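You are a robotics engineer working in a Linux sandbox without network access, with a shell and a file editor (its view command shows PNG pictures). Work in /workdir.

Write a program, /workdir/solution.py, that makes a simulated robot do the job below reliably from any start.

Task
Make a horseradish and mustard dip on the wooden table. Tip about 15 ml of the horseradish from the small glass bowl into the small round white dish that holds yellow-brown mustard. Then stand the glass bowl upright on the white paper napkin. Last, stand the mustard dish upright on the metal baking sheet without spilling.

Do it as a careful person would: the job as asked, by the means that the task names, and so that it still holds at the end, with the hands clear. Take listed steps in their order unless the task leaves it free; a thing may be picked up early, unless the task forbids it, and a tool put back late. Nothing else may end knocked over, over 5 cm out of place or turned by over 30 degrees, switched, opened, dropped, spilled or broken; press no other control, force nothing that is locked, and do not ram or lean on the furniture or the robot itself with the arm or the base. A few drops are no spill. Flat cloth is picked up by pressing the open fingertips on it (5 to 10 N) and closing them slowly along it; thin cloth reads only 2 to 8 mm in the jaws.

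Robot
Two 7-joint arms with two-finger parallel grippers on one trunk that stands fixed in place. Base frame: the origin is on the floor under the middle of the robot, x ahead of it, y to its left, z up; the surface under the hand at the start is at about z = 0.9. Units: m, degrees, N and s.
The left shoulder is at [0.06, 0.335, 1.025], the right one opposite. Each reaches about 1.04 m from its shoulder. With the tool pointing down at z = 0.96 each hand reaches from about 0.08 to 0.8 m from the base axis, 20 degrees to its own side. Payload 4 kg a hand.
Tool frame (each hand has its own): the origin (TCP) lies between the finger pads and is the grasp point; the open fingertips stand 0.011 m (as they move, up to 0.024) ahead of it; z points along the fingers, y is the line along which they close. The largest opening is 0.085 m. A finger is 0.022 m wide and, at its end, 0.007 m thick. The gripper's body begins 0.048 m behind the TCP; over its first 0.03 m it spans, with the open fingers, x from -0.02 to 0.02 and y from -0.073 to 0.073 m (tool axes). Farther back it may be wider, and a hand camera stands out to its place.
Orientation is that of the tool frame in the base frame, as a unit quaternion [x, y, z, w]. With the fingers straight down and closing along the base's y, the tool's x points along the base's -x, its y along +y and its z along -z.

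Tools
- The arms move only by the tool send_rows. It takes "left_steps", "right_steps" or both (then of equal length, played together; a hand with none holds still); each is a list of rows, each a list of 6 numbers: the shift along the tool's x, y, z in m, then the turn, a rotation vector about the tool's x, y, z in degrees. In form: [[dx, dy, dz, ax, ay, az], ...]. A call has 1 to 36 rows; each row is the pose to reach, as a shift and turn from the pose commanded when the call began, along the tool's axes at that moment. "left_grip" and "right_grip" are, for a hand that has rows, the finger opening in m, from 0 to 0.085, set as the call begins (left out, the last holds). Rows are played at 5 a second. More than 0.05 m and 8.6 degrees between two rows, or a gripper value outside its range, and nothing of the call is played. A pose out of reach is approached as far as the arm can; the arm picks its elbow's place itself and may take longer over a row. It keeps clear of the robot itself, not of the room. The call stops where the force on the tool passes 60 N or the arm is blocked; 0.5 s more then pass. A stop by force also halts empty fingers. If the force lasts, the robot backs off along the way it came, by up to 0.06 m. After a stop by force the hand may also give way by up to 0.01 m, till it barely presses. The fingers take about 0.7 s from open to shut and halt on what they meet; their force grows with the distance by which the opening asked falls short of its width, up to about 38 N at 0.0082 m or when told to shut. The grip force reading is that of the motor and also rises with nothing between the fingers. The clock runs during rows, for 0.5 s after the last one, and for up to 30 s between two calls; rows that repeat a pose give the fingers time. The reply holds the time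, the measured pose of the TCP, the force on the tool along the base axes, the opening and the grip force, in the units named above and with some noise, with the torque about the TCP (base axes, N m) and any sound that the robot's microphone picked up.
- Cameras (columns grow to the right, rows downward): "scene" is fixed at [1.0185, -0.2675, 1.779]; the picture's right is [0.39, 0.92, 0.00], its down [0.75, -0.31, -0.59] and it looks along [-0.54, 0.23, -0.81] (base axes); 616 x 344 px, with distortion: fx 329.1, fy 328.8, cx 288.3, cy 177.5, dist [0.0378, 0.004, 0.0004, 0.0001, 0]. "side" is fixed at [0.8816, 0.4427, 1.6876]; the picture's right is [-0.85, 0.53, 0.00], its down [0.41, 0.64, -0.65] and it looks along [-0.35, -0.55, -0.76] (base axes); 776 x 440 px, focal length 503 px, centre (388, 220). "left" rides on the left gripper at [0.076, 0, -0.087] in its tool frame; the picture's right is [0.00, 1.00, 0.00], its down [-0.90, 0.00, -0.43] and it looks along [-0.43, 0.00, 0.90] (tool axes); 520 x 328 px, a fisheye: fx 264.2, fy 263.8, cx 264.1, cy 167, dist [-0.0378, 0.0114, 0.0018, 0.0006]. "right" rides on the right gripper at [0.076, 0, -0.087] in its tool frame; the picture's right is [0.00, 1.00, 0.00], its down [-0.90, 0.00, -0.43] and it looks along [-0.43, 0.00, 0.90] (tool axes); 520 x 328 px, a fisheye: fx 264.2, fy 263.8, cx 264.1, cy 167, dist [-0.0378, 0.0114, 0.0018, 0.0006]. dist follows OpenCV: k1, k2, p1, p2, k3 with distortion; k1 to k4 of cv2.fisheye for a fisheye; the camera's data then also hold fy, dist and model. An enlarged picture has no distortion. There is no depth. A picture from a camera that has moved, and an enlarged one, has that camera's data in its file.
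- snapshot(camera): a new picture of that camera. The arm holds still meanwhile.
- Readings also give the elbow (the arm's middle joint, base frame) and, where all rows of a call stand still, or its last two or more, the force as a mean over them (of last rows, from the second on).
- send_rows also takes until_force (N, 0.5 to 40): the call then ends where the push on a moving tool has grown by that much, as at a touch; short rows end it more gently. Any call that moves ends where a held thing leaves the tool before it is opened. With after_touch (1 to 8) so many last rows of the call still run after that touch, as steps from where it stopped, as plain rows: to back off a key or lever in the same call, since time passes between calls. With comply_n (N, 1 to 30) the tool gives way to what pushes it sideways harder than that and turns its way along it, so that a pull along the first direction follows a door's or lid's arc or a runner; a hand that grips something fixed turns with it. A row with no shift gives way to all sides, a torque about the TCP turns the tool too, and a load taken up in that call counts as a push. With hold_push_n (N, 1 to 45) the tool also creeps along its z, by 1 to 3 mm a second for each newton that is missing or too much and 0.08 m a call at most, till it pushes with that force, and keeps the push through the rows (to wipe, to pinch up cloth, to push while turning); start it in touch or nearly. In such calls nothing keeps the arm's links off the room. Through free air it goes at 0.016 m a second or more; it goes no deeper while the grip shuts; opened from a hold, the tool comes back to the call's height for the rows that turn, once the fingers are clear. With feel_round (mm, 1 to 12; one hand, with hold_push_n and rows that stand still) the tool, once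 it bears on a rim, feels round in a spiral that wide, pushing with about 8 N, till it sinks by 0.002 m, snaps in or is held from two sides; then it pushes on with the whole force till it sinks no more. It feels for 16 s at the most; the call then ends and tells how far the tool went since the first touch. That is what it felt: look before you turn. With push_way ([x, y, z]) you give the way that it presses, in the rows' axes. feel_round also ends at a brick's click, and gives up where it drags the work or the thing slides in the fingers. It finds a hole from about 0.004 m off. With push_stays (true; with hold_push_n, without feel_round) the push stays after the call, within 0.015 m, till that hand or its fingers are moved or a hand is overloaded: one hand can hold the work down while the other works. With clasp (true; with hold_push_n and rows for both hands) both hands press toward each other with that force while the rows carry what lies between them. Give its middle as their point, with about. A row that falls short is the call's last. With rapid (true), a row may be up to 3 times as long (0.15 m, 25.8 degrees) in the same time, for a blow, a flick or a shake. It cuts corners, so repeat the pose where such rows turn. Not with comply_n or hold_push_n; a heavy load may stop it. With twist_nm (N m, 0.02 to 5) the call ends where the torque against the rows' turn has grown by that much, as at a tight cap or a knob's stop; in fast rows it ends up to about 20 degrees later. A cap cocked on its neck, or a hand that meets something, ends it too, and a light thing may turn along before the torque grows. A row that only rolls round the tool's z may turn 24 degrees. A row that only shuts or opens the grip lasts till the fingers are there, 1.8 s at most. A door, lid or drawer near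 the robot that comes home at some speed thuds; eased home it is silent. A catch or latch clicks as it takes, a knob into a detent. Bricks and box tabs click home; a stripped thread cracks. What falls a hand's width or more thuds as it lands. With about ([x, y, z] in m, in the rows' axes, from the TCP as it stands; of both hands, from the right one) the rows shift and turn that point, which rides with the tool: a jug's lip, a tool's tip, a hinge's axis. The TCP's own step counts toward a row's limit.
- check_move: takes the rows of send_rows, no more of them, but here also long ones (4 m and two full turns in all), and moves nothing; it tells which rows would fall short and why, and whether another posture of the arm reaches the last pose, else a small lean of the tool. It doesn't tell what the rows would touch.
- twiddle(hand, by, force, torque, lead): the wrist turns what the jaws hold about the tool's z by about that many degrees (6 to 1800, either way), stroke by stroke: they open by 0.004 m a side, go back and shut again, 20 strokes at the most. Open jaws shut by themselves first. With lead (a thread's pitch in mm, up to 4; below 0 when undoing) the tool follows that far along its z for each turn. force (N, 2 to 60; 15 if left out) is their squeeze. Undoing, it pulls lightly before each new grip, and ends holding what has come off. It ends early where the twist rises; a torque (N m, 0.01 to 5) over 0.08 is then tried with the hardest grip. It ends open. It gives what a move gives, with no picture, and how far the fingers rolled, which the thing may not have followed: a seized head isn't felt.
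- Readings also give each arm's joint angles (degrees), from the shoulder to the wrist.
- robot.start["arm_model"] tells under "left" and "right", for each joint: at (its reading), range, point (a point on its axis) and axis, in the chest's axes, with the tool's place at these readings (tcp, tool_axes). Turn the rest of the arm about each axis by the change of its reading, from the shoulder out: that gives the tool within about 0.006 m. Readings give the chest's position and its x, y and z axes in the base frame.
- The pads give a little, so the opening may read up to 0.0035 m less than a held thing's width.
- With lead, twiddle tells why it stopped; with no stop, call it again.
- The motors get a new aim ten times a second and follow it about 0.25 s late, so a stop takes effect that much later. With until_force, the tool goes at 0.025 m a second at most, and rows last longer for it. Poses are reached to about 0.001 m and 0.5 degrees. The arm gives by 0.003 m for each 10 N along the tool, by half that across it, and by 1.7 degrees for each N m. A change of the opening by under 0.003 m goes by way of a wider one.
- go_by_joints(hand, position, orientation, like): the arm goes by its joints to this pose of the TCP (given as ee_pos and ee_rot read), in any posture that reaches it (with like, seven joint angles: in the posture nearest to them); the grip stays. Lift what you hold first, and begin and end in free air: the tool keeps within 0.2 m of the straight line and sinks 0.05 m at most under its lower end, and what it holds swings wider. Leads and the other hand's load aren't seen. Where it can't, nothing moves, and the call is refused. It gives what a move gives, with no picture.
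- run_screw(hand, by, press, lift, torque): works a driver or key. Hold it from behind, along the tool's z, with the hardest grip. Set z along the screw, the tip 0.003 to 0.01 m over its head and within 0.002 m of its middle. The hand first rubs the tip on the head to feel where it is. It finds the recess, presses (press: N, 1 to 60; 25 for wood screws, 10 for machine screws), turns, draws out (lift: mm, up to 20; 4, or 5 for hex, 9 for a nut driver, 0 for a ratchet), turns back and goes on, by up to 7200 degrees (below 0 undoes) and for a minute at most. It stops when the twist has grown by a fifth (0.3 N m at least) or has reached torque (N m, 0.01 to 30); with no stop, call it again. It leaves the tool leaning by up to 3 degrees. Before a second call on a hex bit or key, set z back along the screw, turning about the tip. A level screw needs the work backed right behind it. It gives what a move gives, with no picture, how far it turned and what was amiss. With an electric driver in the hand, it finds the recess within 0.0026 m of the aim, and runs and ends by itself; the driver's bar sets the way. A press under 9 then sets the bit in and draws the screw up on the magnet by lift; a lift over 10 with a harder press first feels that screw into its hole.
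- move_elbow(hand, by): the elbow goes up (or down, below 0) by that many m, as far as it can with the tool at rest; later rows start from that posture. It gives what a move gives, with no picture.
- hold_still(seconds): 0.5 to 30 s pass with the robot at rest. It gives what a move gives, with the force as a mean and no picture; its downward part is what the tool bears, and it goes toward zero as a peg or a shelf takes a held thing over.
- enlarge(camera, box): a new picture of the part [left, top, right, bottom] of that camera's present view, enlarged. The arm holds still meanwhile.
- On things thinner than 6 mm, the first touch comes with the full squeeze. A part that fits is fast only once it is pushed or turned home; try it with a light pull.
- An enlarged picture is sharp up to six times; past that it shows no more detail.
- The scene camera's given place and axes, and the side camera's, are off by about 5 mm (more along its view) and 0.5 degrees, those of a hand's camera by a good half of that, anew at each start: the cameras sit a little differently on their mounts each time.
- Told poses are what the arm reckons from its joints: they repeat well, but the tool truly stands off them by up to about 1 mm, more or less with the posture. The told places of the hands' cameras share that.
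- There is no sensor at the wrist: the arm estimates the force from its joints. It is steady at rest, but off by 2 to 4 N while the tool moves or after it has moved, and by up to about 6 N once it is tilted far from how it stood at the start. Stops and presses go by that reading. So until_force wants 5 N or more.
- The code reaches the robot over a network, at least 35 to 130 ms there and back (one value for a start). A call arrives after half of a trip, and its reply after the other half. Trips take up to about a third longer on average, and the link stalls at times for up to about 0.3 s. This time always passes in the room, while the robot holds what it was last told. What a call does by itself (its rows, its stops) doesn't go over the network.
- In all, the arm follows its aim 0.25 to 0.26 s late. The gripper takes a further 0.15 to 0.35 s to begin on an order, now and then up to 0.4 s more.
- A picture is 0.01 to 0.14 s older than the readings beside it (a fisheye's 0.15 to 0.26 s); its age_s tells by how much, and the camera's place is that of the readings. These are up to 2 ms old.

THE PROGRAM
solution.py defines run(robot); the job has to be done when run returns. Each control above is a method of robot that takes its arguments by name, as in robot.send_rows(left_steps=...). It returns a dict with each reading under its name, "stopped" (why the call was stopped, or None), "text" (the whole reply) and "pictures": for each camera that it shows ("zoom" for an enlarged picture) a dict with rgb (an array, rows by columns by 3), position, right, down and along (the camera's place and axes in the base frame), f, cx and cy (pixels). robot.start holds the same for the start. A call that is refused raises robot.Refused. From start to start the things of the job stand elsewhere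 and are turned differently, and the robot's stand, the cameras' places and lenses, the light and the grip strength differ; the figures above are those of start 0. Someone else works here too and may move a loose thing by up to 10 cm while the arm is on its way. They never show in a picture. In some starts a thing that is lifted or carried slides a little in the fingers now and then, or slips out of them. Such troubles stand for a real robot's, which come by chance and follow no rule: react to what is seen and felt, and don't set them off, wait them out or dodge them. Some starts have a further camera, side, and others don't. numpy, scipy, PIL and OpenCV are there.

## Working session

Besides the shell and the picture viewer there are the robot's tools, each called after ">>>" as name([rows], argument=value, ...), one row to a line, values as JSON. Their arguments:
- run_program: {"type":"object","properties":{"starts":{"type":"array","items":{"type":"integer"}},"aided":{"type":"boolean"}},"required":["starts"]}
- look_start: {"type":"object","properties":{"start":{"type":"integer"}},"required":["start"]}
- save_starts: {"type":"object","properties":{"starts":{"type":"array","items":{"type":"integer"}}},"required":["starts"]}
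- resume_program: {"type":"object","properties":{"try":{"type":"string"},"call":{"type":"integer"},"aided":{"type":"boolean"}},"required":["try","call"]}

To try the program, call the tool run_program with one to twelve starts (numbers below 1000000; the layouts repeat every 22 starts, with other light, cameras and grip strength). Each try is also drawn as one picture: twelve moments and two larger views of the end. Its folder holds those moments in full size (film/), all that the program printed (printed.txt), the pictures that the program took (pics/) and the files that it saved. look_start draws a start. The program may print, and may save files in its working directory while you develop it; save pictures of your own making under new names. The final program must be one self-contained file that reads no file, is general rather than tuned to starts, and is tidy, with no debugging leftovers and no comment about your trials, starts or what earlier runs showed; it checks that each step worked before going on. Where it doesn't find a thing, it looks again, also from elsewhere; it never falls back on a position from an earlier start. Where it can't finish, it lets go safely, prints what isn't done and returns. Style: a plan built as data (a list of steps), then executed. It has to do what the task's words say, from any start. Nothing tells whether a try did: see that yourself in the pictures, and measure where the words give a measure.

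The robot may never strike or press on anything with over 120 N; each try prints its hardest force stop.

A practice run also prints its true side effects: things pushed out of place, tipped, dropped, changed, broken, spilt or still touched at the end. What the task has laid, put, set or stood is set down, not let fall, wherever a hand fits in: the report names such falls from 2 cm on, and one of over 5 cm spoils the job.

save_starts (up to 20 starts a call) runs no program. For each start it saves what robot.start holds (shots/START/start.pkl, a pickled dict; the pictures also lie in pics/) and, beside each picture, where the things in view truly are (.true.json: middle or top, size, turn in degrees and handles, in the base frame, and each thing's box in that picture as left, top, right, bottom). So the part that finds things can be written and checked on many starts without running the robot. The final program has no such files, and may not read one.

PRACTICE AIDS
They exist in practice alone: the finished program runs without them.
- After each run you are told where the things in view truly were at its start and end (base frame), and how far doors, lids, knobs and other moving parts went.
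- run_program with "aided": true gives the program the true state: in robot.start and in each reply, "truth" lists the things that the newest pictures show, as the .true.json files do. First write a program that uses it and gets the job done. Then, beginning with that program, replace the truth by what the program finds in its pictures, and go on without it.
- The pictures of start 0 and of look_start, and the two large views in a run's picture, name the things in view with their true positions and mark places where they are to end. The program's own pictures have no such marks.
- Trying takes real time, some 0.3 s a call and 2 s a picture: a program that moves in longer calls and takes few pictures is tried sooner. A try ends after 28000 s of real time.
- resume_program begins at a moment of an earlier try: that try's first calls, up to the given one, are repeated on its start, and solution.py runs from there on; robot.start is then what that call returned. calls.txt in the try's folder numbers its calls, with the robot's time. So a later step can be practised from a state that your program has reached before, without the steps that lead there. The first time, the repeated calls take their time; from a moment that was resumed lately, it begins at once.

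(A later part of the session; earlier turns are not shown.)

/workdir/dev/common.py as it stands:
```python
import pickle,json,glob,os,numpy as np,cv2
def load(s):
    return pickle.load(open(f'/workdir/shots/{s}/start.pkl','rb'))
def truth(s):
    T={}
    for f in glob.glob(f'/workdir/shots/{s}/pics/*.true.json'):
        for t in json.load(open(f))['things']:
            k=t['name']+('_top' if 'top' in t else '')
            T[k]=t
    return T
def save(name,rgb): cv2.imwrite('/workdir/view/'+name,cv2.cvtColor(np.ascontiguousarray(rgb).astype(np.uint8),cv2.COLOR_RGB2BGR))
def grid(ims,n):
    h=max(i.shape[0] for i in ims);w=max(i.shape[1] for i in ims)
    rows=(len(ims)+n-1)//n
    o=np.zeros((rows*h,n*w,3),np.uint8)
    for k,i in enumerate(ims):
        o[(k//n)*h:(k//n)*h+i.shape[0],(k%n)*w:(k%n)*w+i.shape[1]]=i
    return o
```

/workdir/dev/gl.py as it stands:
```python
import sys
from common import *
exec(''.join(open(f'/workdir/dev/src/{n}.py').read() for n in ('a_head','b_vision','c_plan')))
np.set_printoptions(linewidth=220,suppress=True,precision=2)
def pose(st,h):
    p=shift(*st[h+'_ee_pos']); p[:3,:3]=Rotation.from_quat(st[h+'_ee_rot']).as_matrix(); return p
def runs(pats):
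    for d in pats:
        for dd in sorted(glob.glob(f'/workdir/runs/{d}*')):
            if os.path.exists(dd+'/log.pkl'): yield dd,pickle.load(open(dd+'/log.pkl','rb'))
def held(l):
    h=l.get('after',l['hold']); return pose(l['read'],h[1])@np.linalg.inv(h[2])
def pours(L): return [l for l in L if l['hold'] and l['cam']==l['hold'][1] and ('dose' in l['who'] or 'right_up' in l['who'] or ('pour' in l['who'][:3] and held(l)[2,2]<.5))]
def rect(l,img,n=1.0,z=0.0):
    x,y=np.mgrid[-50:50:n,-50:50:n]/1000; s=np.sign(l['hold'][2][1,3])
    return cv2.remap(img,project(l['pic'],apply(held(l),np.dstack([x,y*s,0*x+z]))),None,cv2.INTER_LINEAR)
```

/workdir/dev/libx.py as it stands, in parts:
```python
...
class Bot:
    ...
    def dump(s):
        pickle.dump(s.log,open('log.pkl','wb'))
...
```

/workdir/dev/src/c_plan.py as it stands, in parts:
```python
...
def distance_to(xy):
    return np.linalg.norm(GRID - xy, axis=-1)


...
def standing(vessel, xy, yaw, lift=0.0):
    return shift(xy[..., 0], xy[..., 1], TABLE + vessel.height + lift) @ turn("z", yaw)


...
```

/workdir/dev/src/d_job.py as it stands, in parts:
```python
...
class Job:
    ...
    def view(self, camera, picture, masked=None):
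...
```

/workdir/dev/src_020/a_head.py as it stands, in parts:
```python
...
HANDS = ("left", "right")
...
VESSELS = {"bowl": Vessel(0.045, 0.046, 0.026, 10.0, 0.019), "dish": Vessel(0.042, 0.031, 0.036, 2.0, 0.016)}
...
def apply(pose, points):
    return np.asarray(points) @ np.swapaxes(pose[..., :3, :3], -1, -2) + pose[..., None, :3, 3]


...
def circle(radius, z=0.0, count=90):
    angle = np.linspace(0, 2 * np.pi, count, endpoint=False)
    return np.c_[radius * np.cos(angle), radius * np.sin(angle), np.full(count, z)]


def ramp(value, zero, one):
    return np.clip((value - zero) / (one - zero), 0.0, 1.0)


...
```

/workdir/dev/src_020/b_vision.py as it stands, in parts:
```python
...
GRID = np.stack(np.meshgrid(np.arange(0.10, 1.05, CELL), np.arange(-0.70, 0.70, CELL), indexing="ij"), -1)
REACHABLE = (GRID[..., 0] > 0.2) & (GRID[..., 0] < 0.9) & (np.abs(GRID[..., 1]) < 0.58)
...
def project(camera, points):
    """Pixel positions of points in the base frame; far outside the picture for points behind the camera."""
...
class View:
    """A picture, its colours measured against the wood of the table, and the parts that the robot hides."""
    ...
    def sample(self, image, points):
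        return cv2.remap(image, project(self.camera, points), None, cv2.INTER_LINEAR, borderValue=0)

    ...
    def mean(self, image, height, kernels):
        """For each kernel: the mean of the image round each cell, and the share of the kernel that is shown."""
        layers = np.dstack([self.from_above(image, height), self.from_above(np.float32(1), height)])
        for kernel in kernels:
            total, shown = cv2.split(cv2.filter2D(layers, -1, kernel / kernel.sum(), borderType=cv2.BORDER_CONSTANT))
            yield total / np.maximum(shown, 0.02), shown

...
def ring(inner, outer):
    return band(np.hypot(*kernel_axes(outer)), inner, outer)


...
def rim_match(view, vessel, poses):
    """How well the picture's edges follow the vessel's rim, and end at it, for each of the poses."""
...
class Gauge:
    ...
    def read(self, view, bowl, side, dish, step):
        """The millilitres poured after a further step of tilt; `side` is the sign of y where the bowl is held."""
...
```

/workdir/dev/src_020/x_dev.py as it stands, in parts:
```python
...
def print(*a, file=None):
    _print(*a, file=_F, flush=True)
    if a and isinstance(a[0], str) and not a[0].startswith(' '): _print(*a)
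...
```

```bash
cd /workdir/dev; cat > tl2.py <<'EOF'
from gl import *
for dd,L in runs(['020_','017_']):
    n=0
    for i,l in enumerate(L):
        t=l['truth'].get('dish')
        if not t or l['poured']<5 and 0: continue
        if l['hold'] : continue
        if 'stand' not in l['who'] and 'find' not in l['who'] and 'recheck' not in l['who']: continue
        if n>5: break
        n+=1
        v=View(l['pic']); c=np.array(t['centre'])
        o=''
        for r in (0.003,0.012,0.02,0.037):
            P=(circle(r,0.001 if r<.03 else .0155)+c)[None]
            o+=' | r%.0f '%(r*1000)+' '.join('%.2f'%np.median(v.sample(im,P)) for im in (v.pale,v.tint,v.light))
        print(dd[-11:],i,l['cam'],o)
EOF
python tl2.py
```

```text
020_start18 36 right  | r3 0.00 0.00 0.00 | r12 0.00 0.00 0.00 | r20 0.00 0.00 0.00 | r37 0.00 0.00 0.00
020_start18 37 right  | r3 0.00 0.00 0.00 | r12 0.00 0.00 0.00 | r20 0.00 0.00 0.00 | r37 0.00 0.00 0.00
020_start18 38 scene  | r3 0.60 -0.04 0.34 | r12 0.48 -0.05 0.27 | r20 0.49 -0.05 0.13 | r37 1.03 0.02 0.16
020_start18 39 side  | r3 0.66 -0.03 0.38 | r12 0.45 -0.07 0.28 | r20 0.63 -0.03 0.14 | r37 0.95 0.01 0.10
020_start18 41 right  | r3 0.15 -0.10 -0.06 | r12 0.12 -0.09 -0.07 | r20 0.47 -0.04 -0.11 | r37 0.95 0.02 -0.03
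020_start18 42 right  | r3 0.79 0.06 -0.88 | r12 0.85 0.03 -0.39 | r20 0.87 0.01 -0.10 | r37 0.93 0.02 -0.45
020_start19 33 left  | r3 0.27 -0.01 0.14 | r12 0.16 -0.01 0.10 | r20 0.24 0.00 0.08 | r37 0.00 0.00 0.00
020_start19 34 left  | r3 0.32 -0.01 0.17 | r12 0.14 -0.01 0.11 | r20 0.27 0.00 0.08 | r37 0.00 0.00 0.00
020_start19 35 scene  | r3 0.69 -0.04 0.41 | r12 0.61 -0.05 0.35 | r20 0.47 -0.07 0.19 | r37 0.88 -0.00 0.18
020_start19 36 side  | r3 0.57 -0.06 0.40 | r12 0.75 -0.03 0.28 | r20 0.72 -0.03 0.21 | r37 0.91 0.00 0.32
020_start19 38 left  | r3 0.64 -0.04 0.41 | r12 0.62 -0.04 0.39 | r20 0.44 -0.07 0.27 | r37 0.97 0.00 0.07
020_start19 39 left  | r3 1.05 0.00 -0.32 | r12 0.85 0.00 -0.63 | r20 0.57 -0.04 -0.20 | r37 0.97 -0.00 0.03
020_start20 34 left  | r3 0.00 0.00 0.00 | r12 0.00 0.00 0.00 | r20 0.00 0.00 0.00 | r37 0.00 0.00 0.00
020_start20 35 left  | r3 0.00 0.00 0.00 | r12 0.00 0.00 0.00 | r20 0.00 0.00 0.00 | r37 0.00 0.00 0.00
020_start20 36 scene  | r3 0.75 -0.01 0.43 | r12 0.63 -0.04 0.39 | r20 0.46 -0.07 0.24 | r37 0.94 0.01 0.26
020_start20 37 side  | r3 0.53 -0.06 0.28 | r12 0.32 -0.09 0.18 | r20 0.70 -0.02 0.15 | r37 0.76 0.01 -0.05
020_start20 39 left  | r3 0.72 -0.00 0.39 | r12 0.67 -0.01 0.37 | r20 0.30 -0.08 0.19 | r37 1.05 0.01 0.11
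020_start20 40 left  | r3 0.87 0.00 -1.46 | r12 0.93 -0.00 -0.42 | r20 0.71 0.00 -0.58 | r37 0.99 0.00 -0.02
020_start21 46 left  | r3 0.73 -0.01 0.39 | r12 0.66 -0.03 0.37 | r20 0.43 -0.07 0.25 | r37 1.03 0.02 0.21
020_start21 47 left  | r3 0.73 -0.01 0.39 | r12 0.65 -0.03 0.36 | r20 0.42 -0.07 0.23 | r37 1.03 0.02 0.21
020_start21 48 scene  | r3 0.47 -0.07 0.34 | r12 0.37 -0.09 0.27 | r20 0.79 -0.01 0.20 | r37 0.58 0.02 0.15
020_start21 49 side  | r3 0.72 -0.02 0.40 | r12 0.58 -0.04 0.31 | r20 0.62 -0.04 0.22 | r37 0.96 0.00 0.12
020_start21 51 right  | r3 0.76 -0.02 0.38 | r12 0.55 -0.04 0.30 | r20 0.35 -0.07 0.14 | r37 0.89 0.01 -0.06
020_start21 52 right  | r3 0.92 0.02 -1.09 | r12 0.55 -0.03 -0.10 | r20 0.40 -0.06 -0.10 | r37 0.91 0.01 -0.24
020_start34 53 left  | r3 0.73 -0.01 0.40 | r12 0.70 -0.01 0.36 | r20 0.73 -0.02 0.27 | r37 0.99 0.01 0.26
020_start34 54 left  | r3 0.73 -0.01 0.39 | r12 0.71 -0.01 0.36 | r20 0.74 -0.02 0.26 | r37 0.99 0.01 0.26
020_start34 55 scene  | r3 0.75 -0.01 0.42 | r12 0.69 -0.03 0.38 | r20 0.61 -0.04 0.22 | r37 1.01 0.01 0.08
020_start34 56 side  | r3 0.64 -0.04 0.38 | r12 0.55 -0.06 0.32 | r20 0.56 -0.05 0.09 | r37 0.72 -0.01 0.21
020_start34 58 right  | r3 0.72 -0.01 0.26 | r12 0.66 -0.02 0.25 | r20 0.32 -0.07 0.08 | r37 0.98 0.01 -0.07
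020_start34 59 right  | r3 0.98 0.03 -0.94 | r12 0.87 0.02 -0.03 | r20 0.46 -0.06 0.04 | r37 0.94 0.01 -0.41
020_start36 41 right  | r3 0.00 0.00 0.00 | r12 0.00 0.00 0.00 | r20 0.00 0.00 0.00 | r37 0.00 0.00 0.00
020_start36 42 right  | r3 0.00 0.00 0.00 | r12 0.00 0.00 0.00 | r20 0.00 0.00 0.00 | r37 0.00 0.00 0.00
020_start36 43 scene  | r3 0.46 -0.07 0.24 | r12 0.41 -0.07 0.06 | r20 0.66 -0.03 0.11 | r37 0.79 0.01 -0.01
020_start36 44 side  | r3 0.76 0.01 -0.61 | r12 1.13 0.02 0.24 | r20 1.15 0.02 0.30 | r37 1.16 0.01 -0.00
020_start36 46 right  | r3 0.28 -0.10 0.27 | r12 0.20 -0.10 0.17 | r20 0.38 -0.07 0.10 | r37 0.99 0.01 0.03
020_start36 47 right  | r3 0.91 0.05 -0.70 | r12 0.71 0.04 -0.28 | r20 0.56 -0.03 -0.11 | r37 0.93 0.01 -0.40
/017_start7 6 scene  | r3 0.21 -0.07 -0.05 | r12 0.42 -0.04 -0.11 | r20 0.67 -0.01 -0.07 | r37 1.05 0.01 0.25
/017_start7 7 side  | r3 0.32 -0.06 -0.08 | r12 0.26 -0.07 -0.17 | r20 0.47 -0.04 -0.17 | r37 1.04 0.01 0.05
/017_start7 13 scene  | r3 0.21 -0.08 -0.06 | r12 0.41 -0.04 -0.12 | r20 0.65 -0.01 -0.10 | r37 1.03 0.01 0.22
/017_start7 14 side  | r3 0.31 -0.06 -0.10 | r12 0.26 -0.07 -0.19 | r20 0.47 -0.04 -0.18 | r37 1.04 0.01 0.04
```

```bash
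cd /workdir/dev; cat > tl3.py <<'EOF'
from gl import *
ims=[]
for run,idx in (('020_start20',[43,44,45,57,66]),('020_start34',[55,56,58]),('020_start21',[48,49,51]),('020_start19',[35,36,38]),('020_start18',[38])):
    (dd,L),=runs([run])
    for i in idx:
        v=View(L[i]['pic']); m=ramp(v.tint,-0.03,-0.06)*v.shown
        im=L[i]['pic']['rgb']*0.5; im[...,2]+=m*127; im[...,1]+=m*127
        ims.append(cv2.resize(im,(460,int(460*im.shape[0]/im.shape[1])),interpolation=cv2.INTER_AREA))
save('sheet.png',grid(ims,4))
EOF
python tl3.py
```

```text
(no output)
```

View /workdir/view/sheet.png

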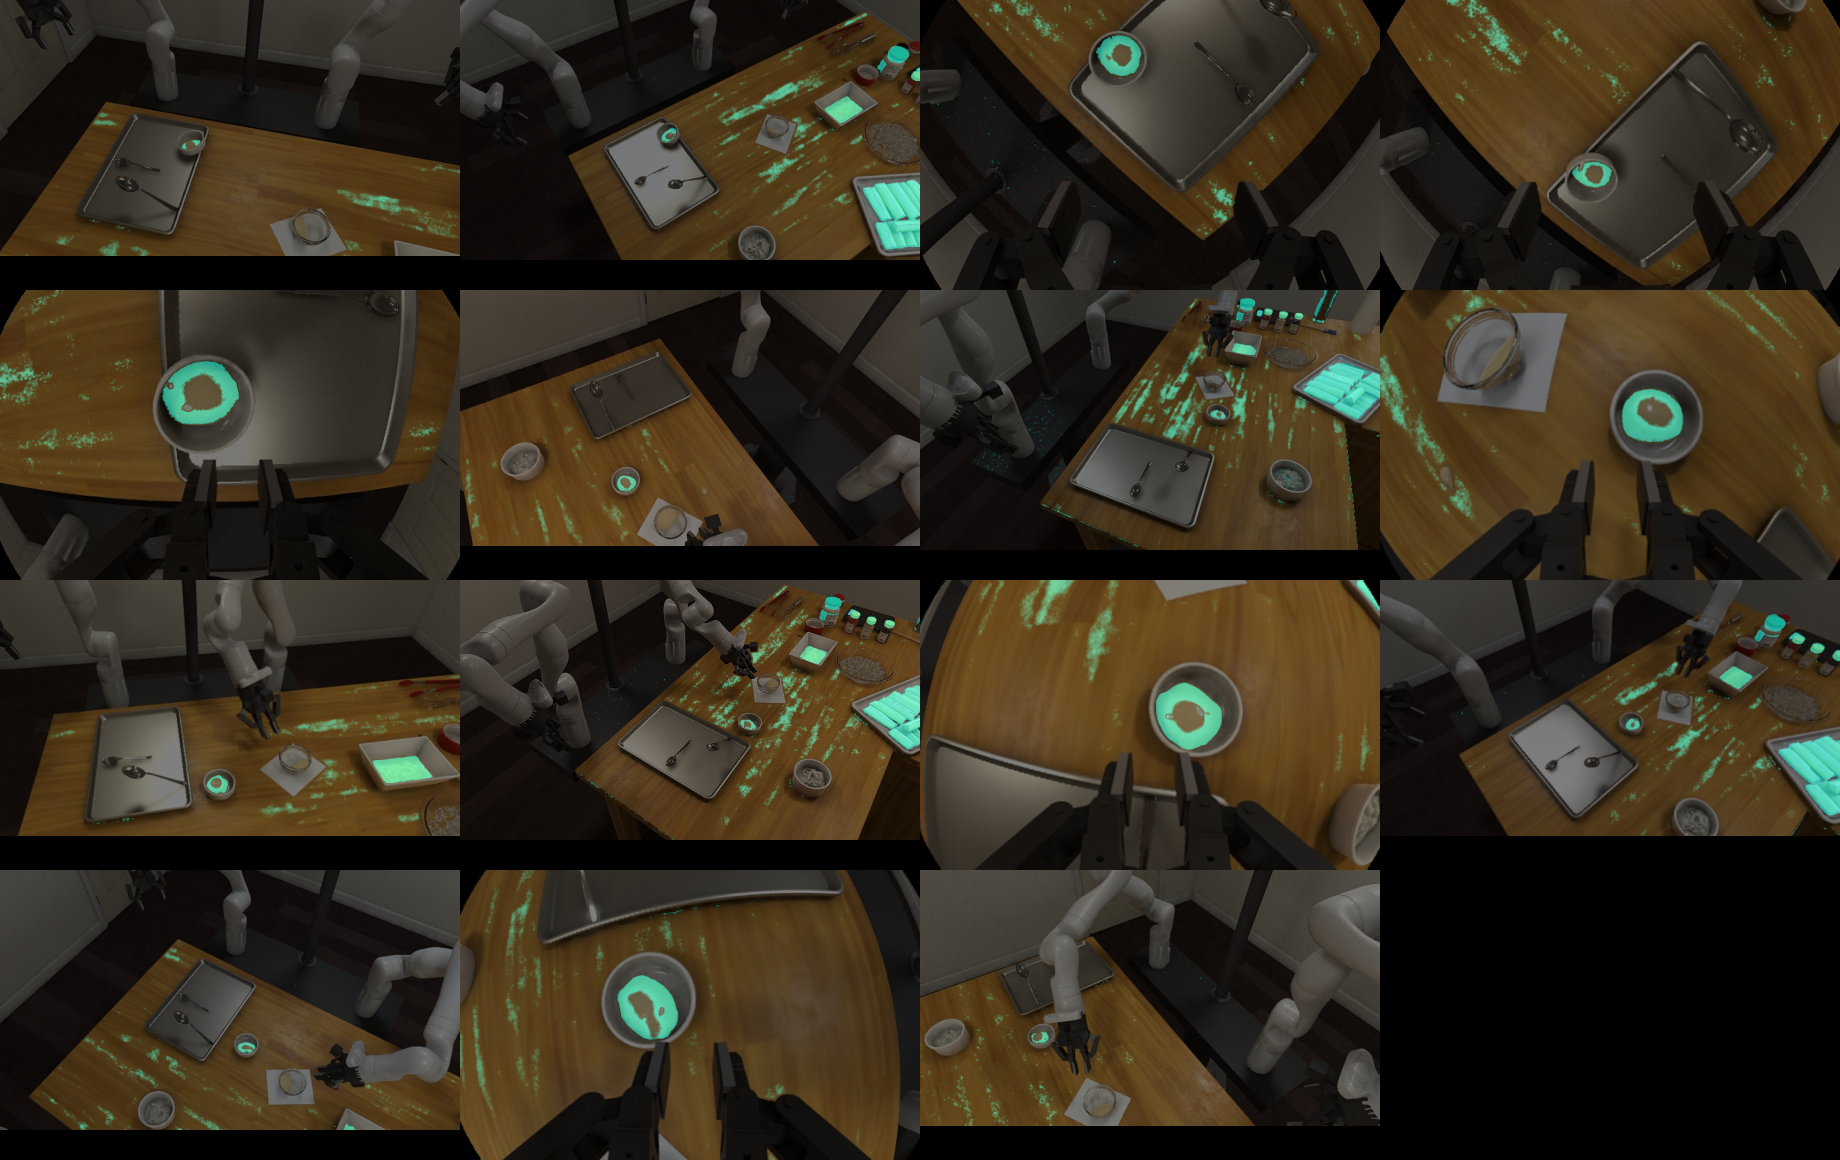

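```bash
cd /workdir/dev; cat > tl4.py <<'EOF'
from gl import *
cv2.setNumThreads(1)
def feats(view):
    white = ramp(view.pale, 0.55, 0.8); must = ramp(view.tint, -0.025, -0.055)
    (rim, shown), = view.mean(white, 0.031, [ring(0.033, 0.040)])
    (fill0, _), = view.mean(ramp(view.pale, 0.75, 0.5), 0.016, [ring(-1, 0.016)])
    (fill, _), = view.mean(must, 0.016, [ring(-1, 0.026)])
    (fill2, _), = view.mean(ramp(view.pale, 0.85, 0.65), 0.016, [ring(-1, 0.02)])
    (outw, _), = view.mean(white, 0.022, [ring(0.052, 0.066)])
    (outm, _), = view.mean(must*ramp(view.pale,.1,.3), 0.022, [ring(0.046, 0.066)])
    (rimm, _), = view.mean(white*(1-must), 0.031, [ring(0.033, 0.040)])
    return np.array([rim,shown,fill0,fill,fill2,outw,outm,rimm]).astype(np.float16)
D=[]
for s in list(range(40))+list(range(100,120)):
    st=load(s);T=truth(s)
    if 'mustard dish' not in T: continue
    for c,p in st['pictures'].items(): D.append(('s%d'%s,c,'pre',np.array(T['mustard dish']['centre']),feats(View(p))))
for dd,L in runs(['020_','017_','016_']):
    n=0; T=None
    for i,l in enumerate(L):
        T=l['truth'].get('dish',T)
        if not T or l['hold'] or l['who'][0] not in ('look_round','find','take','stand'): continue
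        if 'pour' in l['who'] or 'survey' in l['who'] or i<20: continue
        if l['who'][0]=='take' and L[i-1]['who'][0]=='take': continue
        if 'dish' not in l['truth']: continue
        n+=1
        if n>30: break
        D.append((dd[-11:]+':%d'%i,l['cam'],'post',np.array(T['centre']),feats(View(l['pic']))))
pickle.dump(D,open('/tmp/dishf.pkl','wb')); print(len(D))
EOF
python tl4.py; cat > tl5.py <<'EOF'
from gl import *
D=pickle.load(open('/tmp/dishf.pkl','rb'))
V={'old':lambda rim,shown,f0,f,f2,ow,om,rm: ramp(rim,.5,1)*ramp(shown,.4,.8)*ramp(f0,.1,.6)*ramp(ow,.7,.25),
'a':lambda rim,shown,f0,f,f2,ow,om,rm: ramp(rm,.5,1)*ramp(shown,.4,.8)*ramp(f,.05,.25)*ramp(f2,.1,.6)*ramp(om,.3,.1),
'b':lambda rim,shown,f0,f,f2,ow,om,rm: ramp(rm,.5,1)*ramp(shown,.4,.8)*ramp(f,.05,.25)*ramp(f2,.1,.7)*ramp(om,.3,.1)*(0.7+0.3*ramp(ow,.7,.25)),
'c':lambda rim,shown,f0,f,f2,ow,om,rm: ramp(rm,.5,1)*ramp(shown,.4,.8)*ramp(f2,.1,.6)*np.maximum(ramp(ow,.7,.25),0.9*ramp(f,.05,.25)*ramp(om,.3,.1)),
}
for k,fn in V.items():
    R=[]
    for name,cam,ph,c,F in D:
        S=fn(*F.astype(np.float32))*REACHABLE; d=np.linalg.norm(GRID-c[:2],axis=-1)
        g=(S*(d<.05)); b=S*(d>=.05); e=d.flat[g.argmax()]
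        R.append((g.max(),b.max(),e,ph=='post',cam in HANDS))
        if k!='old' and (b.max()>.5 or (ph=='post' and g.max()<.55)) and len(sys.argv)>1 and k==sys.argv[1]: print('  ',name,cam,'%.2f e%.0f | %.2f'%(g.max(),e*1000,b.max()),GRID.reshape(-1,2)[b.argmax()],c)
    R=np.array(R)
    for ph in (0,1):
        for h in (0,1):
            r=R[(R[:,3]==ph)&(R[:,4]==h)]
            print(k,'post' if ph else 'pre','hand' if h else 'fixed',len(r),'good',np.percentile(r[:,0],[5,10,25,50]),'seen %.2f'%(r[:,0]>.55).mean(),'bad',np.percentile(r[:,1],[50,90,99,100]),'err',np.percentile(r[r[:,0]>.55,2]*1000,[50,90,100]).round())
EOF
python tl5.py b
```

```text
353
old pre fixed 120 good [0.83 0.88 0.95 0.98] seen 0.99 bad [0.19 0.3  0.4  0.42] err [ 7. 15. 21.]
old pre hand 120 good [0.   0.05 0.8  0.97] seen 0.79 bad [0.26 0.35 0.45 0.48] err [ 7. 13. 18.]
old post fixed 45 good [0.06 0.06 0.07 0.39] seen 0.44 bad [0.19 0.39 0.56 0.62] err [ 6. 13. 15.]
old post hand 68 good [0.   0.   0.   0.03] seen 0.28 bad [0.18 0.36 0.5  0.51] err [4. 6. 7.]
a pre fixed 120 good [0.   0.19 0.56 0.95] seen 0.75 bad [0.23 0.58 0.66 0.74] err [ 7. 15. 21.]
a pre hand 120 good [0.   0.   0.41 0.93] seen 0.72 bad [0.35 0.63 0.76 0.78] err [ 7. 13. 24.]
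a post fixed 45 good [0.26 0.62 0.81 0.88] seen 0.91 bad [0.18 0.55 0.62 0.67] err [ 9. 16. 18.]
a post hand 68 good [0.   0.   0.48 0.84] seen 0.69 bad [0.07 0.29 0.46 0.57] err [ 5. 10. 13.]
   s8 right 0.00 e946 | 0.60 [0.78 0.53] [0.66 0.06 0.92]
   s9 right 0.72 e13 | 0.50 [0.79 0.55] [0.63 0.05 0.92]
   s13 side 0.78 e4 | 0.57 [0.74 0.48] [0.67 0.07 0.92]
   s14 right 0.38 e9 | 0.61 [0.8  0.48] [ 0.71 -0.07  0.92]
   s15 right 0.96 e11 | 0.53 [0.78 0.47] [0.49 0.08 0.92]
   s30 right 0.00 e946 | 0.58 [0.79 0.53] [0.66 0.06 0.92]
   s33 right 0.88 e16 | 0.55 [0.79 0.54] [0.55 0.27 0.92]
   s36 right 0.82 e8 | 0.62 [0.79 0.48] [ 0.71 -0.07  0.92]
   s37 right 0.93 e7 | 0.50 [0.8 0.5] [0.49 0.08 0.92]
   s101 right 0.99 e13 | 0.55 [0.79 0.56] [0.67 0.07 0.92]
   s102 right 0.78 e12 | 0.62 [0.79 0.47] [ 0.71 -0.07  0.92]
   020_start18:36 right 0.00 e871 | 0.00 [ 0.1 -0.7] [ 0.71 -0.08  0.92]
   020_start18:37 right 0.00 e871 | 0.00 [ 0.1 -0.7] [ 0.71 -0.08  0.92]
   020_start19:33 left 0.05 e16 | 0.00 [ 0.1 -0.7] [0.56 0.02 0.92]
   020_start19:34 left 0.05 e16 | 0.00 [ 0.1 -0.7] [0.56 0.02 0.92]
   020_start20:34 left 0.00 e840 | 0.00 [ 0.1 -0.7] [0.51 0.03 0.92]
   020_start20:35 left 0.00 e840 | 0.00 [ 0.1 -0.7] [0.51 0.03 0.92]
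   020_start20:44 side 0.52 e10 | 0.15 [0.68 0.53] [ 0.46 -0.09  0.93]
   020_start20:45 right 0.47 e8 | 0.02 [ 0.5  -0.11] [ 0.46 -0.09  0.93]
   020_start20:47 side 0.52 e6 | 0.15 [0.68 0.53] [ 0.46 -0.09  0.93]
   020_start20:50 side 0.52 e10 | 0.15 [0.68 0.53] [ 0.46 -0.09  0.93]
   020_start20:51 left 0.00 e703 | 0.10 [ 0.57 -0.04] [ 0.46 -0.09  0.93]
   020_start20:54 right 0.31 e22 | 0.03 [ 0.5  -0.11] [ 0.46 -0.09  0.93]
   020_start20:60 left 0.00 e703 | 0.06 [ 0.59 -0.05] [ 0.46 -0.09  0.93]
   020_start20:63 right 0.47 e10 | 0.00 [ 0.1 -0.7] [ 0.46 -0.09  0.93]
   020_start36:41 right 0.00 e873 | 0.44 [0.74 0.51] [ 0.71 -0.07  0.92]
   020_start36:42 right 0.00 e873 | 0.31 [0.74 0.51] [ 0.71 -0.07  0.92]
   020_start36:44 side 0.15 e12 | 0.00 [ 0.68 -0.2 ] [ 0.71 -0.07  0.92]
   /016_start2:32 right 0.00 e675 | 0.29 [0.69 0.44] [ 0.37 -0.08  0.92]
   /016_start2:33 right 0.00 e675 | 0.27 [0.69 0.44] [ 0.37 -0.08  0.92]
   /016_start3:32 left 0.00 e892 | 0.08 [0.77 0.58] [0.42 0.13 0.92]
   /016_start3:33 left 0.00 e892 | 0.08 [0.77 0.58] [0.42 0.13 0.92]
   /016_start3:34 scene 0.00 e892 | 0.00 [0.67 0.36] [0.42 0.13 0.92]
   /016_start3:44 right 0.43 e10 | 0.06 [ 0.47 -0.38] [ 0.46 -0.33  0.92]
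   /016_start3:45 right 0.29 e18 | 0.07 [ 0.47 -0.38] [ 0.46 -0.33  0.92]
   /016_start4:44 right 0.36 e6 | 0.04 [ 0.47 -0.03] [ 0.46 -0.19  0.92]
   /016_start4:45 right 0.36 e6 | 0.05 [ 0.47 -0.33] [ 0.46 -0.19  0.92]
   /016_start6:33 left 0.45 e10 | 0.00 [ 0.1 -0.7] [0.44 0.18 0.92]
   /016_start6:34 scene 0.00 e945 | 0.00 [ 0.1 -0.7] [0.44 0.18 0.92]
   /016_start6:35 side 0.29 e7 | 0.44 [0.63 0.58] [0.44 0.18 0.92]
   /016_start7:32 right 0.00 e802 | 0.27 [0.68 0.53] [0.48 0.01 0.92]
   /016_start7:33 right 0.00 e802 | 0.33 [0.69 0.5 ] [0.48 0.01 0.92]
   /016_start7:42 right 0.41 e4 | 0.17 [ 0.43 -0.36] [ 0.47 -0.24  0.92]
   /016_start7:43 right 0.40 e4 | 0.16 [ 0.43 -0.36] [ 0.47 -0.24  0.92]
b pre fixed 120 good [0.   0.17 0.52 0.95] seen 0.74 bad [0.18 0.42 0.47 0.57] err [ 7. 15. 21.]
b pre hand 120 good [0.   0.   0.38 0.93] seen 0.72 bad [0.26 0.46 0.62 0.62] err [ 7. 13. 20.]
b post fixed 45 good [0.18 0.52 0.58 0.65] seen 0.84 bad [0.15 0.37 0.45 0.46] err [ 9. 18. 18.]
b post hand 68 good [0.   0.   0.31 0.63] seen 0.62 bad [0.04 0.22 0.36 0.44] err [ 5. 11. 13.]
c pre fixed 120 good [0.82 0.88 0.94 0.98] seen 1.00 bad [0.26 0.52 0.61 0.66] err [ 7. 15. 21.]
c pre hand 120 good [0.   0.08 0.77 0.97] seen 0.82 bad [0.41 0.57 0.68 0.7 ] err [ 7. 13. 36.]
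c post fixed 45 good [0.29 0.64 0.75 0.86] seen 0.93 bad [0.19 0.5  0.62 0.62] err [ 9. 16. 18.]
c post hand 68 good [0.   0.   0.43 0.83] seen 0.66 bad [0.24 0.41 0.66 0.67] err [ 6. 10. 13.]
```

```bash
cd /workdir/dev; python - <<'EOF'
s=open('tl5.py').read()
a=s.index("'a':"); b=s.index("}\nfor k")
s=s[:a]+"""'d':lambda rim,shown,f0,f,f2,ow,om,rm: ramp(rim,.5,1)*ramp(shown,.4,.8)*ramp(f2,.1,.6)*ramp(ow,.7,.25),
'e':lambda rim,shown,f0,f,f2,ow,om,rm: ramp(rim,.5,1)*ramp(shown,.4,.8)*ramp(np.maximum(f0,2*f),.1,.6)*ramp(ow,.7,.25),
'f':lambda rim,shown,f0,f,f2,ow,om,rm: ramp(rim,.5,1)*ramp(shown,.4,.8)*ramp(f,.05,.25)*(distance_to([.55,-.25])<.3),
"""+s[b:]
open('tl5.py','w').write(s)
EOF
python tl5.py f
```

```text
old pre fixed 120 good [0.83 0.88 0.95 0.98] seen 0.99 bad [0.19 0.3  0.4  0.42] err [ 7. 15. 21.]
old pre hand 120 good [0.   0.05 0.8  0.97] seen 0.79 bad [0.26 0.35 0.45 0.48] err [ 7. 13. 18.]
old post fixed 45 good [0.06 0.06 0.07 0.39] seen 0.44 bad [0.19 0.39 0.56 0.62] err [ 6. 13. 15.]
old post hand 68 good [0.   0.   0.   0.03] seen 0.28 bad [0.18 0.36 0.5  0.51] err [4. 6. 7.]
d pre fixed 120 good [0.83 0.88 0.95 0.98] seen 1.00 bad [0.21 0.35 0.44 0.61] err [ 7. 15. 21.]
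d pre hand 120 good [0.   0.08 0.8  0.97] seen 0.82 bad [0.35 0.48 0.6  0.68] err [ 7. 13. 36.]
d post fixed 45 good [0.07 0.07 0.07 0.66] seen 0.53 bad [0.2  0.46 0.62 0.62] err [ 7. 14. 15.]
d post hand 68 good [0.   0.   0.   0.05] seen 0.35 bad [0.22 0.4  0.66 0.67] err [ 4. 10. 10.]
e pre fixed 120 good [0.83 0.88 0.95 0.98] seen 0.99 bad [0.25 0.4  0.55 0.8 ] err [ 7. 15. 21.]
e pre hand 120 good [0.   0.05 0.8  0.97] seen 0.79 bad [0.31 0.44 0.6  0.85] err [ 7. 13. 18.]
e post fixed 45 good [0.09 0.09 0.1  0.66] seen 0.53 bad [0.24 0.43 0.56 0.62] err [ 7. 14. 15.]
e post hand 68 good [0.   0.   0.   0.08] seen 0.32 bad [0.19 0.4  0.5  0.51] err [ 4.  9. 10.]
   s1 right 0.00 e843 | 0.73 [ 0.49 -0.19] [ 0.63 -0.04  0.92]
   s2 left 0.99 e7 | 0.57 [ 0.58 -0.12] [ 0.37 -0.08  0.92]
   s4 scene 0.00 e1007 | 1.00 [ 0.62 -0.07] [0.71 0.1  0.92]
   s4 side 0.00 e1007 | 0.78 [ 0.28 -0.38] [0.71 0.1  0.92]
   s10 right 0.00 e829 | 1.00 [ 0.36 -0.12] [0.4  0.07 0.92]
   s13 scene 0.00 e958 | 0.79 [ 0.44 -0.05] [0.67 0.07 0.92]
   s15 side 0.00 e872 | 1.00 [ 0.36 -0.29] [0.49 0.08 0.92]
   s26 right 0.00 e1007 | 1.00 [ 0.43 -0.08] [0.71 0.1  0.92]
   s31 right 0.12 e16 | 1.00 [ 0.49 -0.09] [0.63 0.05 0.92]
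   s37 scene 0.00 e872 | 1.00 [ 0.4  -0.19] [0.49 0.08 0.92]
   s107 side 0.98 e6 | 1.00 [ 0.36 -0.28] [0.56 0.02 0.92]
   s112 left 0.99 e7 | 0.52 [ 0.59 -0.12] [ 0.37 -0.08  0.92]
   s114 right 0.00 e1007 | 1.00 [ 0.44 -0.09] [0.71 0.1  0.92]
   020_start18:36 right 0.00 e871 | 0.00 [ 0.1 -0.7] [ 0.71 -0.08  0.92]
   020_start18:37 right 0.00 e871 | 0.00 [ 0.1 -0.7] [ 0.71 -0.08  0.92]
   020_start19:33 left 0.07 e16 | 0.00 [ 0.1 -0.7] [0.56 0.02 0.92]
   020_start19:34 left 0.07 e16 | 0.00 [ 0.1 -0.7] [0.56 0.02 0.92]
   020_start20:34 left 0.00 e840 | 0.00 [ 0.1 -0.7] [0.51 0.03 0.92]
   020_start20:35 left 0.00 e840 | 0.00 [ 0.1 -0.7] [0.51 0.03 0.92]
   020_start20:51 left 0.00 e703 | 0.12 [ 0.57 -0.04] [ 0.46 -0.09  0.93]
   020_start20:60 left 0.00 e703 | 0.07 [ 0.59 -0.05] [ 0.46 -0.09  0.93]
   020_start21:56 right 0.89 e9 | 1.00 [ 0.61 -0.14] [ 0.41 -0.23  0.92]
   020_start21:57 right 0.89 e9 | 0.53 [ 0.37 -0.26] [ 0.41 -0.23  0.92]
   020_start34:53 left 0.00 e955 | 0.00 [ 0.1 -0.7] [ 0.76 -0.01  0.92]
   020_start34:54 left 0.00 e955 | 0.00 [ 0.1 -0.7] [ 0.76 -0.01  0.92]
   020_start34:55 scene 0.00 e955 | 0.00 [ 0.1 -0.7] [ 0.76 -0.01  0.92]
   020_start34:56 side 0.01 e27 | 0.02 [ 0.27 -0.27] [ 0.76 -0.01  0.92]
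   020_start34:58 right 0.00 e955 | 0.00 [ 0.1 -0.7] [ 0.76 -0.01  0.92]
   020_start36:41 right 0.01 e8 | 0.00 [ 0.1 -0.7] [ 0.71 -0.07  0.92]
   020_start36:42 right 0.00 e8 | 0.00 [ 0.1 -0.7] [ 0.71 -0.07  0.92]
   020_start36:44 side 0.36 e12 | 0.01 [ 0.68 -0.2 ] [ 0.71 -0.07  0.92]
   /016_start2:32 right 0.00 e675 | 0.00 [ 0.1 -0.7] [ 0.37 -0.08  0.92]
   /016_start2:33 right 0.00 e675 | 0.00 [ 0.1 -0.7] [ 0.37 -0.08  0.92]
   /016_start3:32 left 0.00 e892 | 0.00 [ 0.1 -0.7] [0.42 0.13 0.92]
   /016_start3:33 left 0.00 e892 | 0.00 [ 0.1 -0.7] [0.42 0.13 0.92]
   /016_start3:34 scene 0.00 e892 | 0.00 [ 0.1 -0.7] [0.42 0.13 0.92]
   /016_start3:35 side 0.00 e892 | 0.00 [ 0.1 -0.7] [0.42 0.13 0.92]
   /016_start3:37 right 0.00 e892 | 0.00 [ 0.1 -0.7] [0.42 0.13 0.92]
   /016_start3:44 right 0.71 e49 | 1.00 [ 0.5  -0.26] [ 0.46 -0.33  0.92]
   /016_start3:45 right 0.75 e49 | 1.00 [ 0.51 -0.26] [ 0.46 -0.33  0.92]
   /016_start4:32 left 0.00 e1007 | 0.03 [ 0.6 -0. ] [0.71 0.1  0.92]
   /016_start4:33 left 0.00 e1007 | 0.02 [ 0.6 -0. ] [0.71 0.1  0.92]
   /016_start4:34 scene 0.00 e1007 | 1.00 [ 0.61 -0.07] [0.71 0.1  0.92]
   /016_start4:35 side 0.00 e1007 | 0.66 [ 0.27 -0.36] [0.71 0.1  0.92]
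   /016_start4:37 right 0.00 e1007 | 0.00 [ 0.1 -0.7] [0.71 0.1  0.92]
   /016_start4:44 right 0.79 e6 | 1.00 [ 0.5  -0.13] [ 0.46 -0.19  0.92]
   /016_start4:45 right 0.80 e6 | 1.00 [ 0.5  -0.13] [ 0.46 -0.19  0.92]
   /016_start5:32 left 0.00 e936 | 0.00 [ 0.1 -0.7] [0.61 0.09 0.92]
   /016_start5:33 left 0.00 e936 | 0.00 [ 0.1 -0.7] [0.61 0.09 0.92]
   /016_start5:34 scene 0.00 e936 | 0.00 [ 0.41 -0.43] [0.61 0.09 0.92]
   /016_start5:35 side 0.00 e936 | 0.00 [ 0.1 -0.7] [0.61 0.09 0.92]
   /016_start5:37 left 0.00 e936 | 0.00 [ 0.1 -0.7] [0.61 0.09 0.92]
   /016_start5:51 right 0.85 e7 | 0.94 [ 0.58 -0.21] [ 0.47 -0.31  0.92]
   /016_start5:52 right 0.83 e7 | 0.96 [ 0.59 -0.21] [ 0.47 -0.31  0.92]
   /016_start6:32 left 0.00 e945 | 0.00 [ 0.1 -0.7] [0.44 0.18 0.92]
   /016_start6:33 left 0.00 e945 | 0.00 [ 0.1 -0.7] [0.44 0.18 0.92]
   /016_start6:34 scene 0.00 e945 | 0.00 [ 0.1 -0.7] [0.44 0.18 0.92]
   /016_start6:35 side 0.00 e945 | 0.00 [ 0.1 -0.7] [0.44 0.18 0.92]
   /016_start6:37 left 0.00 e945 | 0.00 [ 0.1 -0.7] [0.44 0.18 0.92]
   /016_start6:42 left 0.94 e13 | 0.70 [ 0.45 -0.36] [ 0.41 -0.32  0.92]
   /016_start6:43 left 0.95 e13 | 0.72 [ 0.45 -0.36] [ 0.41 -0.32  0.92]
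   /016_start7:32 right 0.00 e802 | 0.00 [ 0.1 -0.7] [0.48 0.01 0.92]
   /016_start7:33 right 0.00 e802 | 0.00 [ 0.1 -0.7] [0.48 0.01 0.92]
   /016_start7:42 right 0.63 e4 | 1.00 [ 0.52 -0.17] [ 0.47 -0.24  0.92]
   /016_start7:43 right 0.62 e4 | 1.00 [ 0.52 -0.16] [ 0.47 -0.24  0.92]
f pre fixed 120 good [0. 0. 0. 0.] seen 0.39 bad [0.   0.14 1.   1.  ] err [ 7. 15. 20.]
f pre hand 120 good [0. 0. 0. 0.] seen 0.33 bad [0.02 0.31 1.   1.  ] err [ 8. 14. 24.]
f post fixed 45 good [0.   0.   0.63 0.84] seen 0.76 bad [0.   0.19 0.85 1.  ] err [ 9. 17. 22.]
f post hand 68 good [0.   0.   0.   0.73] seen 0.57 bad [0.03 0.97 1.   1.  ] err [ 6. 18. 49.]
```

```bash
cd /workdir/dev; cat > tl6.py <<'EOF'
from gl import *
cv2.setNumThreads(1)
NM={'bowl':'small glass bowl','dish':'mustard dish'}
R=[]
def test(tag,pic,T,kind):
    v=View(pic)
    for n in ('bowl','dish'):
        if n not in T: continue
        c=np.array(T[n]['centre'][:2]); V=VESSELS[n]
        px=project(pic,apply(standing(V,c,0),circle(V.radius)))
        vis=((px[:,0]>0)&(px[:,0]<520)&(px[:,1]>0)&(px[:,1]<215)).mean()
        if vis<.9 or np.linalg.norm(c-pic['position'][:2])>.3: continue
        st=np.arange(-.16,.16,.002); P=np.stack(np.meshgrid(st,st),-1).reshape(-1,2); P=P[np.linalg.norm(P,axis=1)<.16]+c+np.random.rand(2)*.002
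        S=rim_match(v,V,standing(V,P,0)); d=np.linalg.norm(P-c,axis=1)
        o,=set(NM)-{n}; ok=np.linalg.norm(P-T[o]['centre'][:2],axis=1)>.06 if o in T else d>0
        g=S[d<.02].max(); bad=S*(d>.02)*ok; b=bad.max(); R.append((kind,n,g,b))
        if g<.4 or b>.3: print(tag,kind,n,'%.2f e%.0f | %.2f at %.0f'%(g,1000*d[(S*(d<.02)).argmax()],b,1000*d[bad.argmax()]))
for s in range(40):
    st=load(s);T=truth(s); T={k:T[v] for k,v in NM.items() if v in T}
    for c in HANDS: test('s%d %s'%(s,c),st['pictures'][c],T,'start')
for dd,L in runs(['020_','017_','016_','019_']):
    T={}
    for i,l in enumerate(L[:75]):
        T.update(l['truth'])
        if l['hold'] or l['cam'] not in HANDS: continue
        w=l['who'][0]
        if w=='take' and L[i-1]['who'][0]=='take': continue
        test(dd[-11:]+':%d'%i,l['pic'],{k:v for k,v in T.items()},w)
for k in sorted({r[:2] for r in R}):
    a=np.array([r[2:] for r in R if r[:2]==k]); print(k,len(a),'good',np.percentile(a[:,0],[0,10,50]),'bad',np.percentile(a[:,1],[50,90,100]))
EOF
python tl6.py
```

```text
s0 right start dish 0.57 e6 | 0.37 at 20
s2 left start dish 0.51 e3 | 0.34 at 20
s3 left start dish 0.57 e5 | 0.33 at 23
s10 right start dish 0.51 e4 | 0.31 at 20
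s15 right start dish 0.53 e9 | 0.34 at 22
s18 left start bowl 0.43 e4 | 0.33 at 24
s21 left start bowl 0.52 e5 | 0.30 at 28
s22 left start dish 0.56 e3 | 0.30 at 23
s26 left start bowl 0.40 e1 | 0.32 at 25
s26 right start bowl 0.48 e4 | 0.31 at 28
s30 left start bowl 0.39 e6 | 0.31 at 26
s32 right start dish 0.53 e10 | 0.36 at 21
s38 left start bowl 0.39 e6 | 0.21 at 21
s38 left start dish 0.52 e4 | 0.30 at 25
s38 right start dish 0.55 e4 | 0.32 at 28
020_start18:47 stand dish 0.65 e9 | 0.32 at 137
020_start34:53 stand dish 0.53 e3 | 0.37 at 25
020_start34:54 stand dish 0.53 e3 | 0.36 at 25
020_start36:51 stand dish 0.72 e4 | 0.31 at 78
020_start36:52 stand dish 0.73 e4 | 0.33 at 77
/017_start4:30 _end dish 0.55 e4 | 0.38 at 20
/017_start5:2 take dish 0.63 e3 | 0.32 at 29
/016_start4:32 stand dish 0.56 e5 | 0.39 at 21
/016_start4:33 stand dish 0.56 e5 | 0.39 at 20
/016_start5:32 stand dish 0.51 e6 | 0.35 at 22
/016_start5:33 stand dish 0.50 e6 | 0.37 at 21
/016_start6:43 stand dish 0.69 e7 | 0.31 at 125
/016_start7:42 stand dish 0.65 e3 | 0.30 at 79
/016_start7:43 stand dish 0.65 e3 | 0.32 at 81
019_start12:39 _end dish 0.53 e6 | 0.38 at 25
('_end', 'bowl') 12 good [0.51 0.53 0.59] bad [0.23 0.25 0.27]
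('_end', 'dish') 3 good [0.53 0.53 0.55] bad [0.38 0.38 0.38]
('find', 'bowl') 1 good [0.49 0.49 0.49] bad [0.22 0.22 0.22]
('find', 'dish') 6 good [0.55 0.57 0.61] bad [0.26 0.27 0.27]
('stand', 'bowl') 24 good [0.49 0.5  0.54] bad [0.23 0.26 0.29]
('stand', 'dish') 28 good [0.5  0.53 0.67] bad [0.3  0.37 0.39]
('start', 'bowl') 25 good [0.39 0.4  0.45] bad [0.26 0.31 0.33]
('start', 'dish') 25 good [0.47 0.48 0.53] bad [0.28 0.34 0.37]
('take', 'bowl') 29 good [0.5  0.51 0.6 ] bad [0.23 0.26 0.3 ]
('take', 'dish') 16 good [0.53 0.55 0.66] bad [0.26 0.29 0.32]
```

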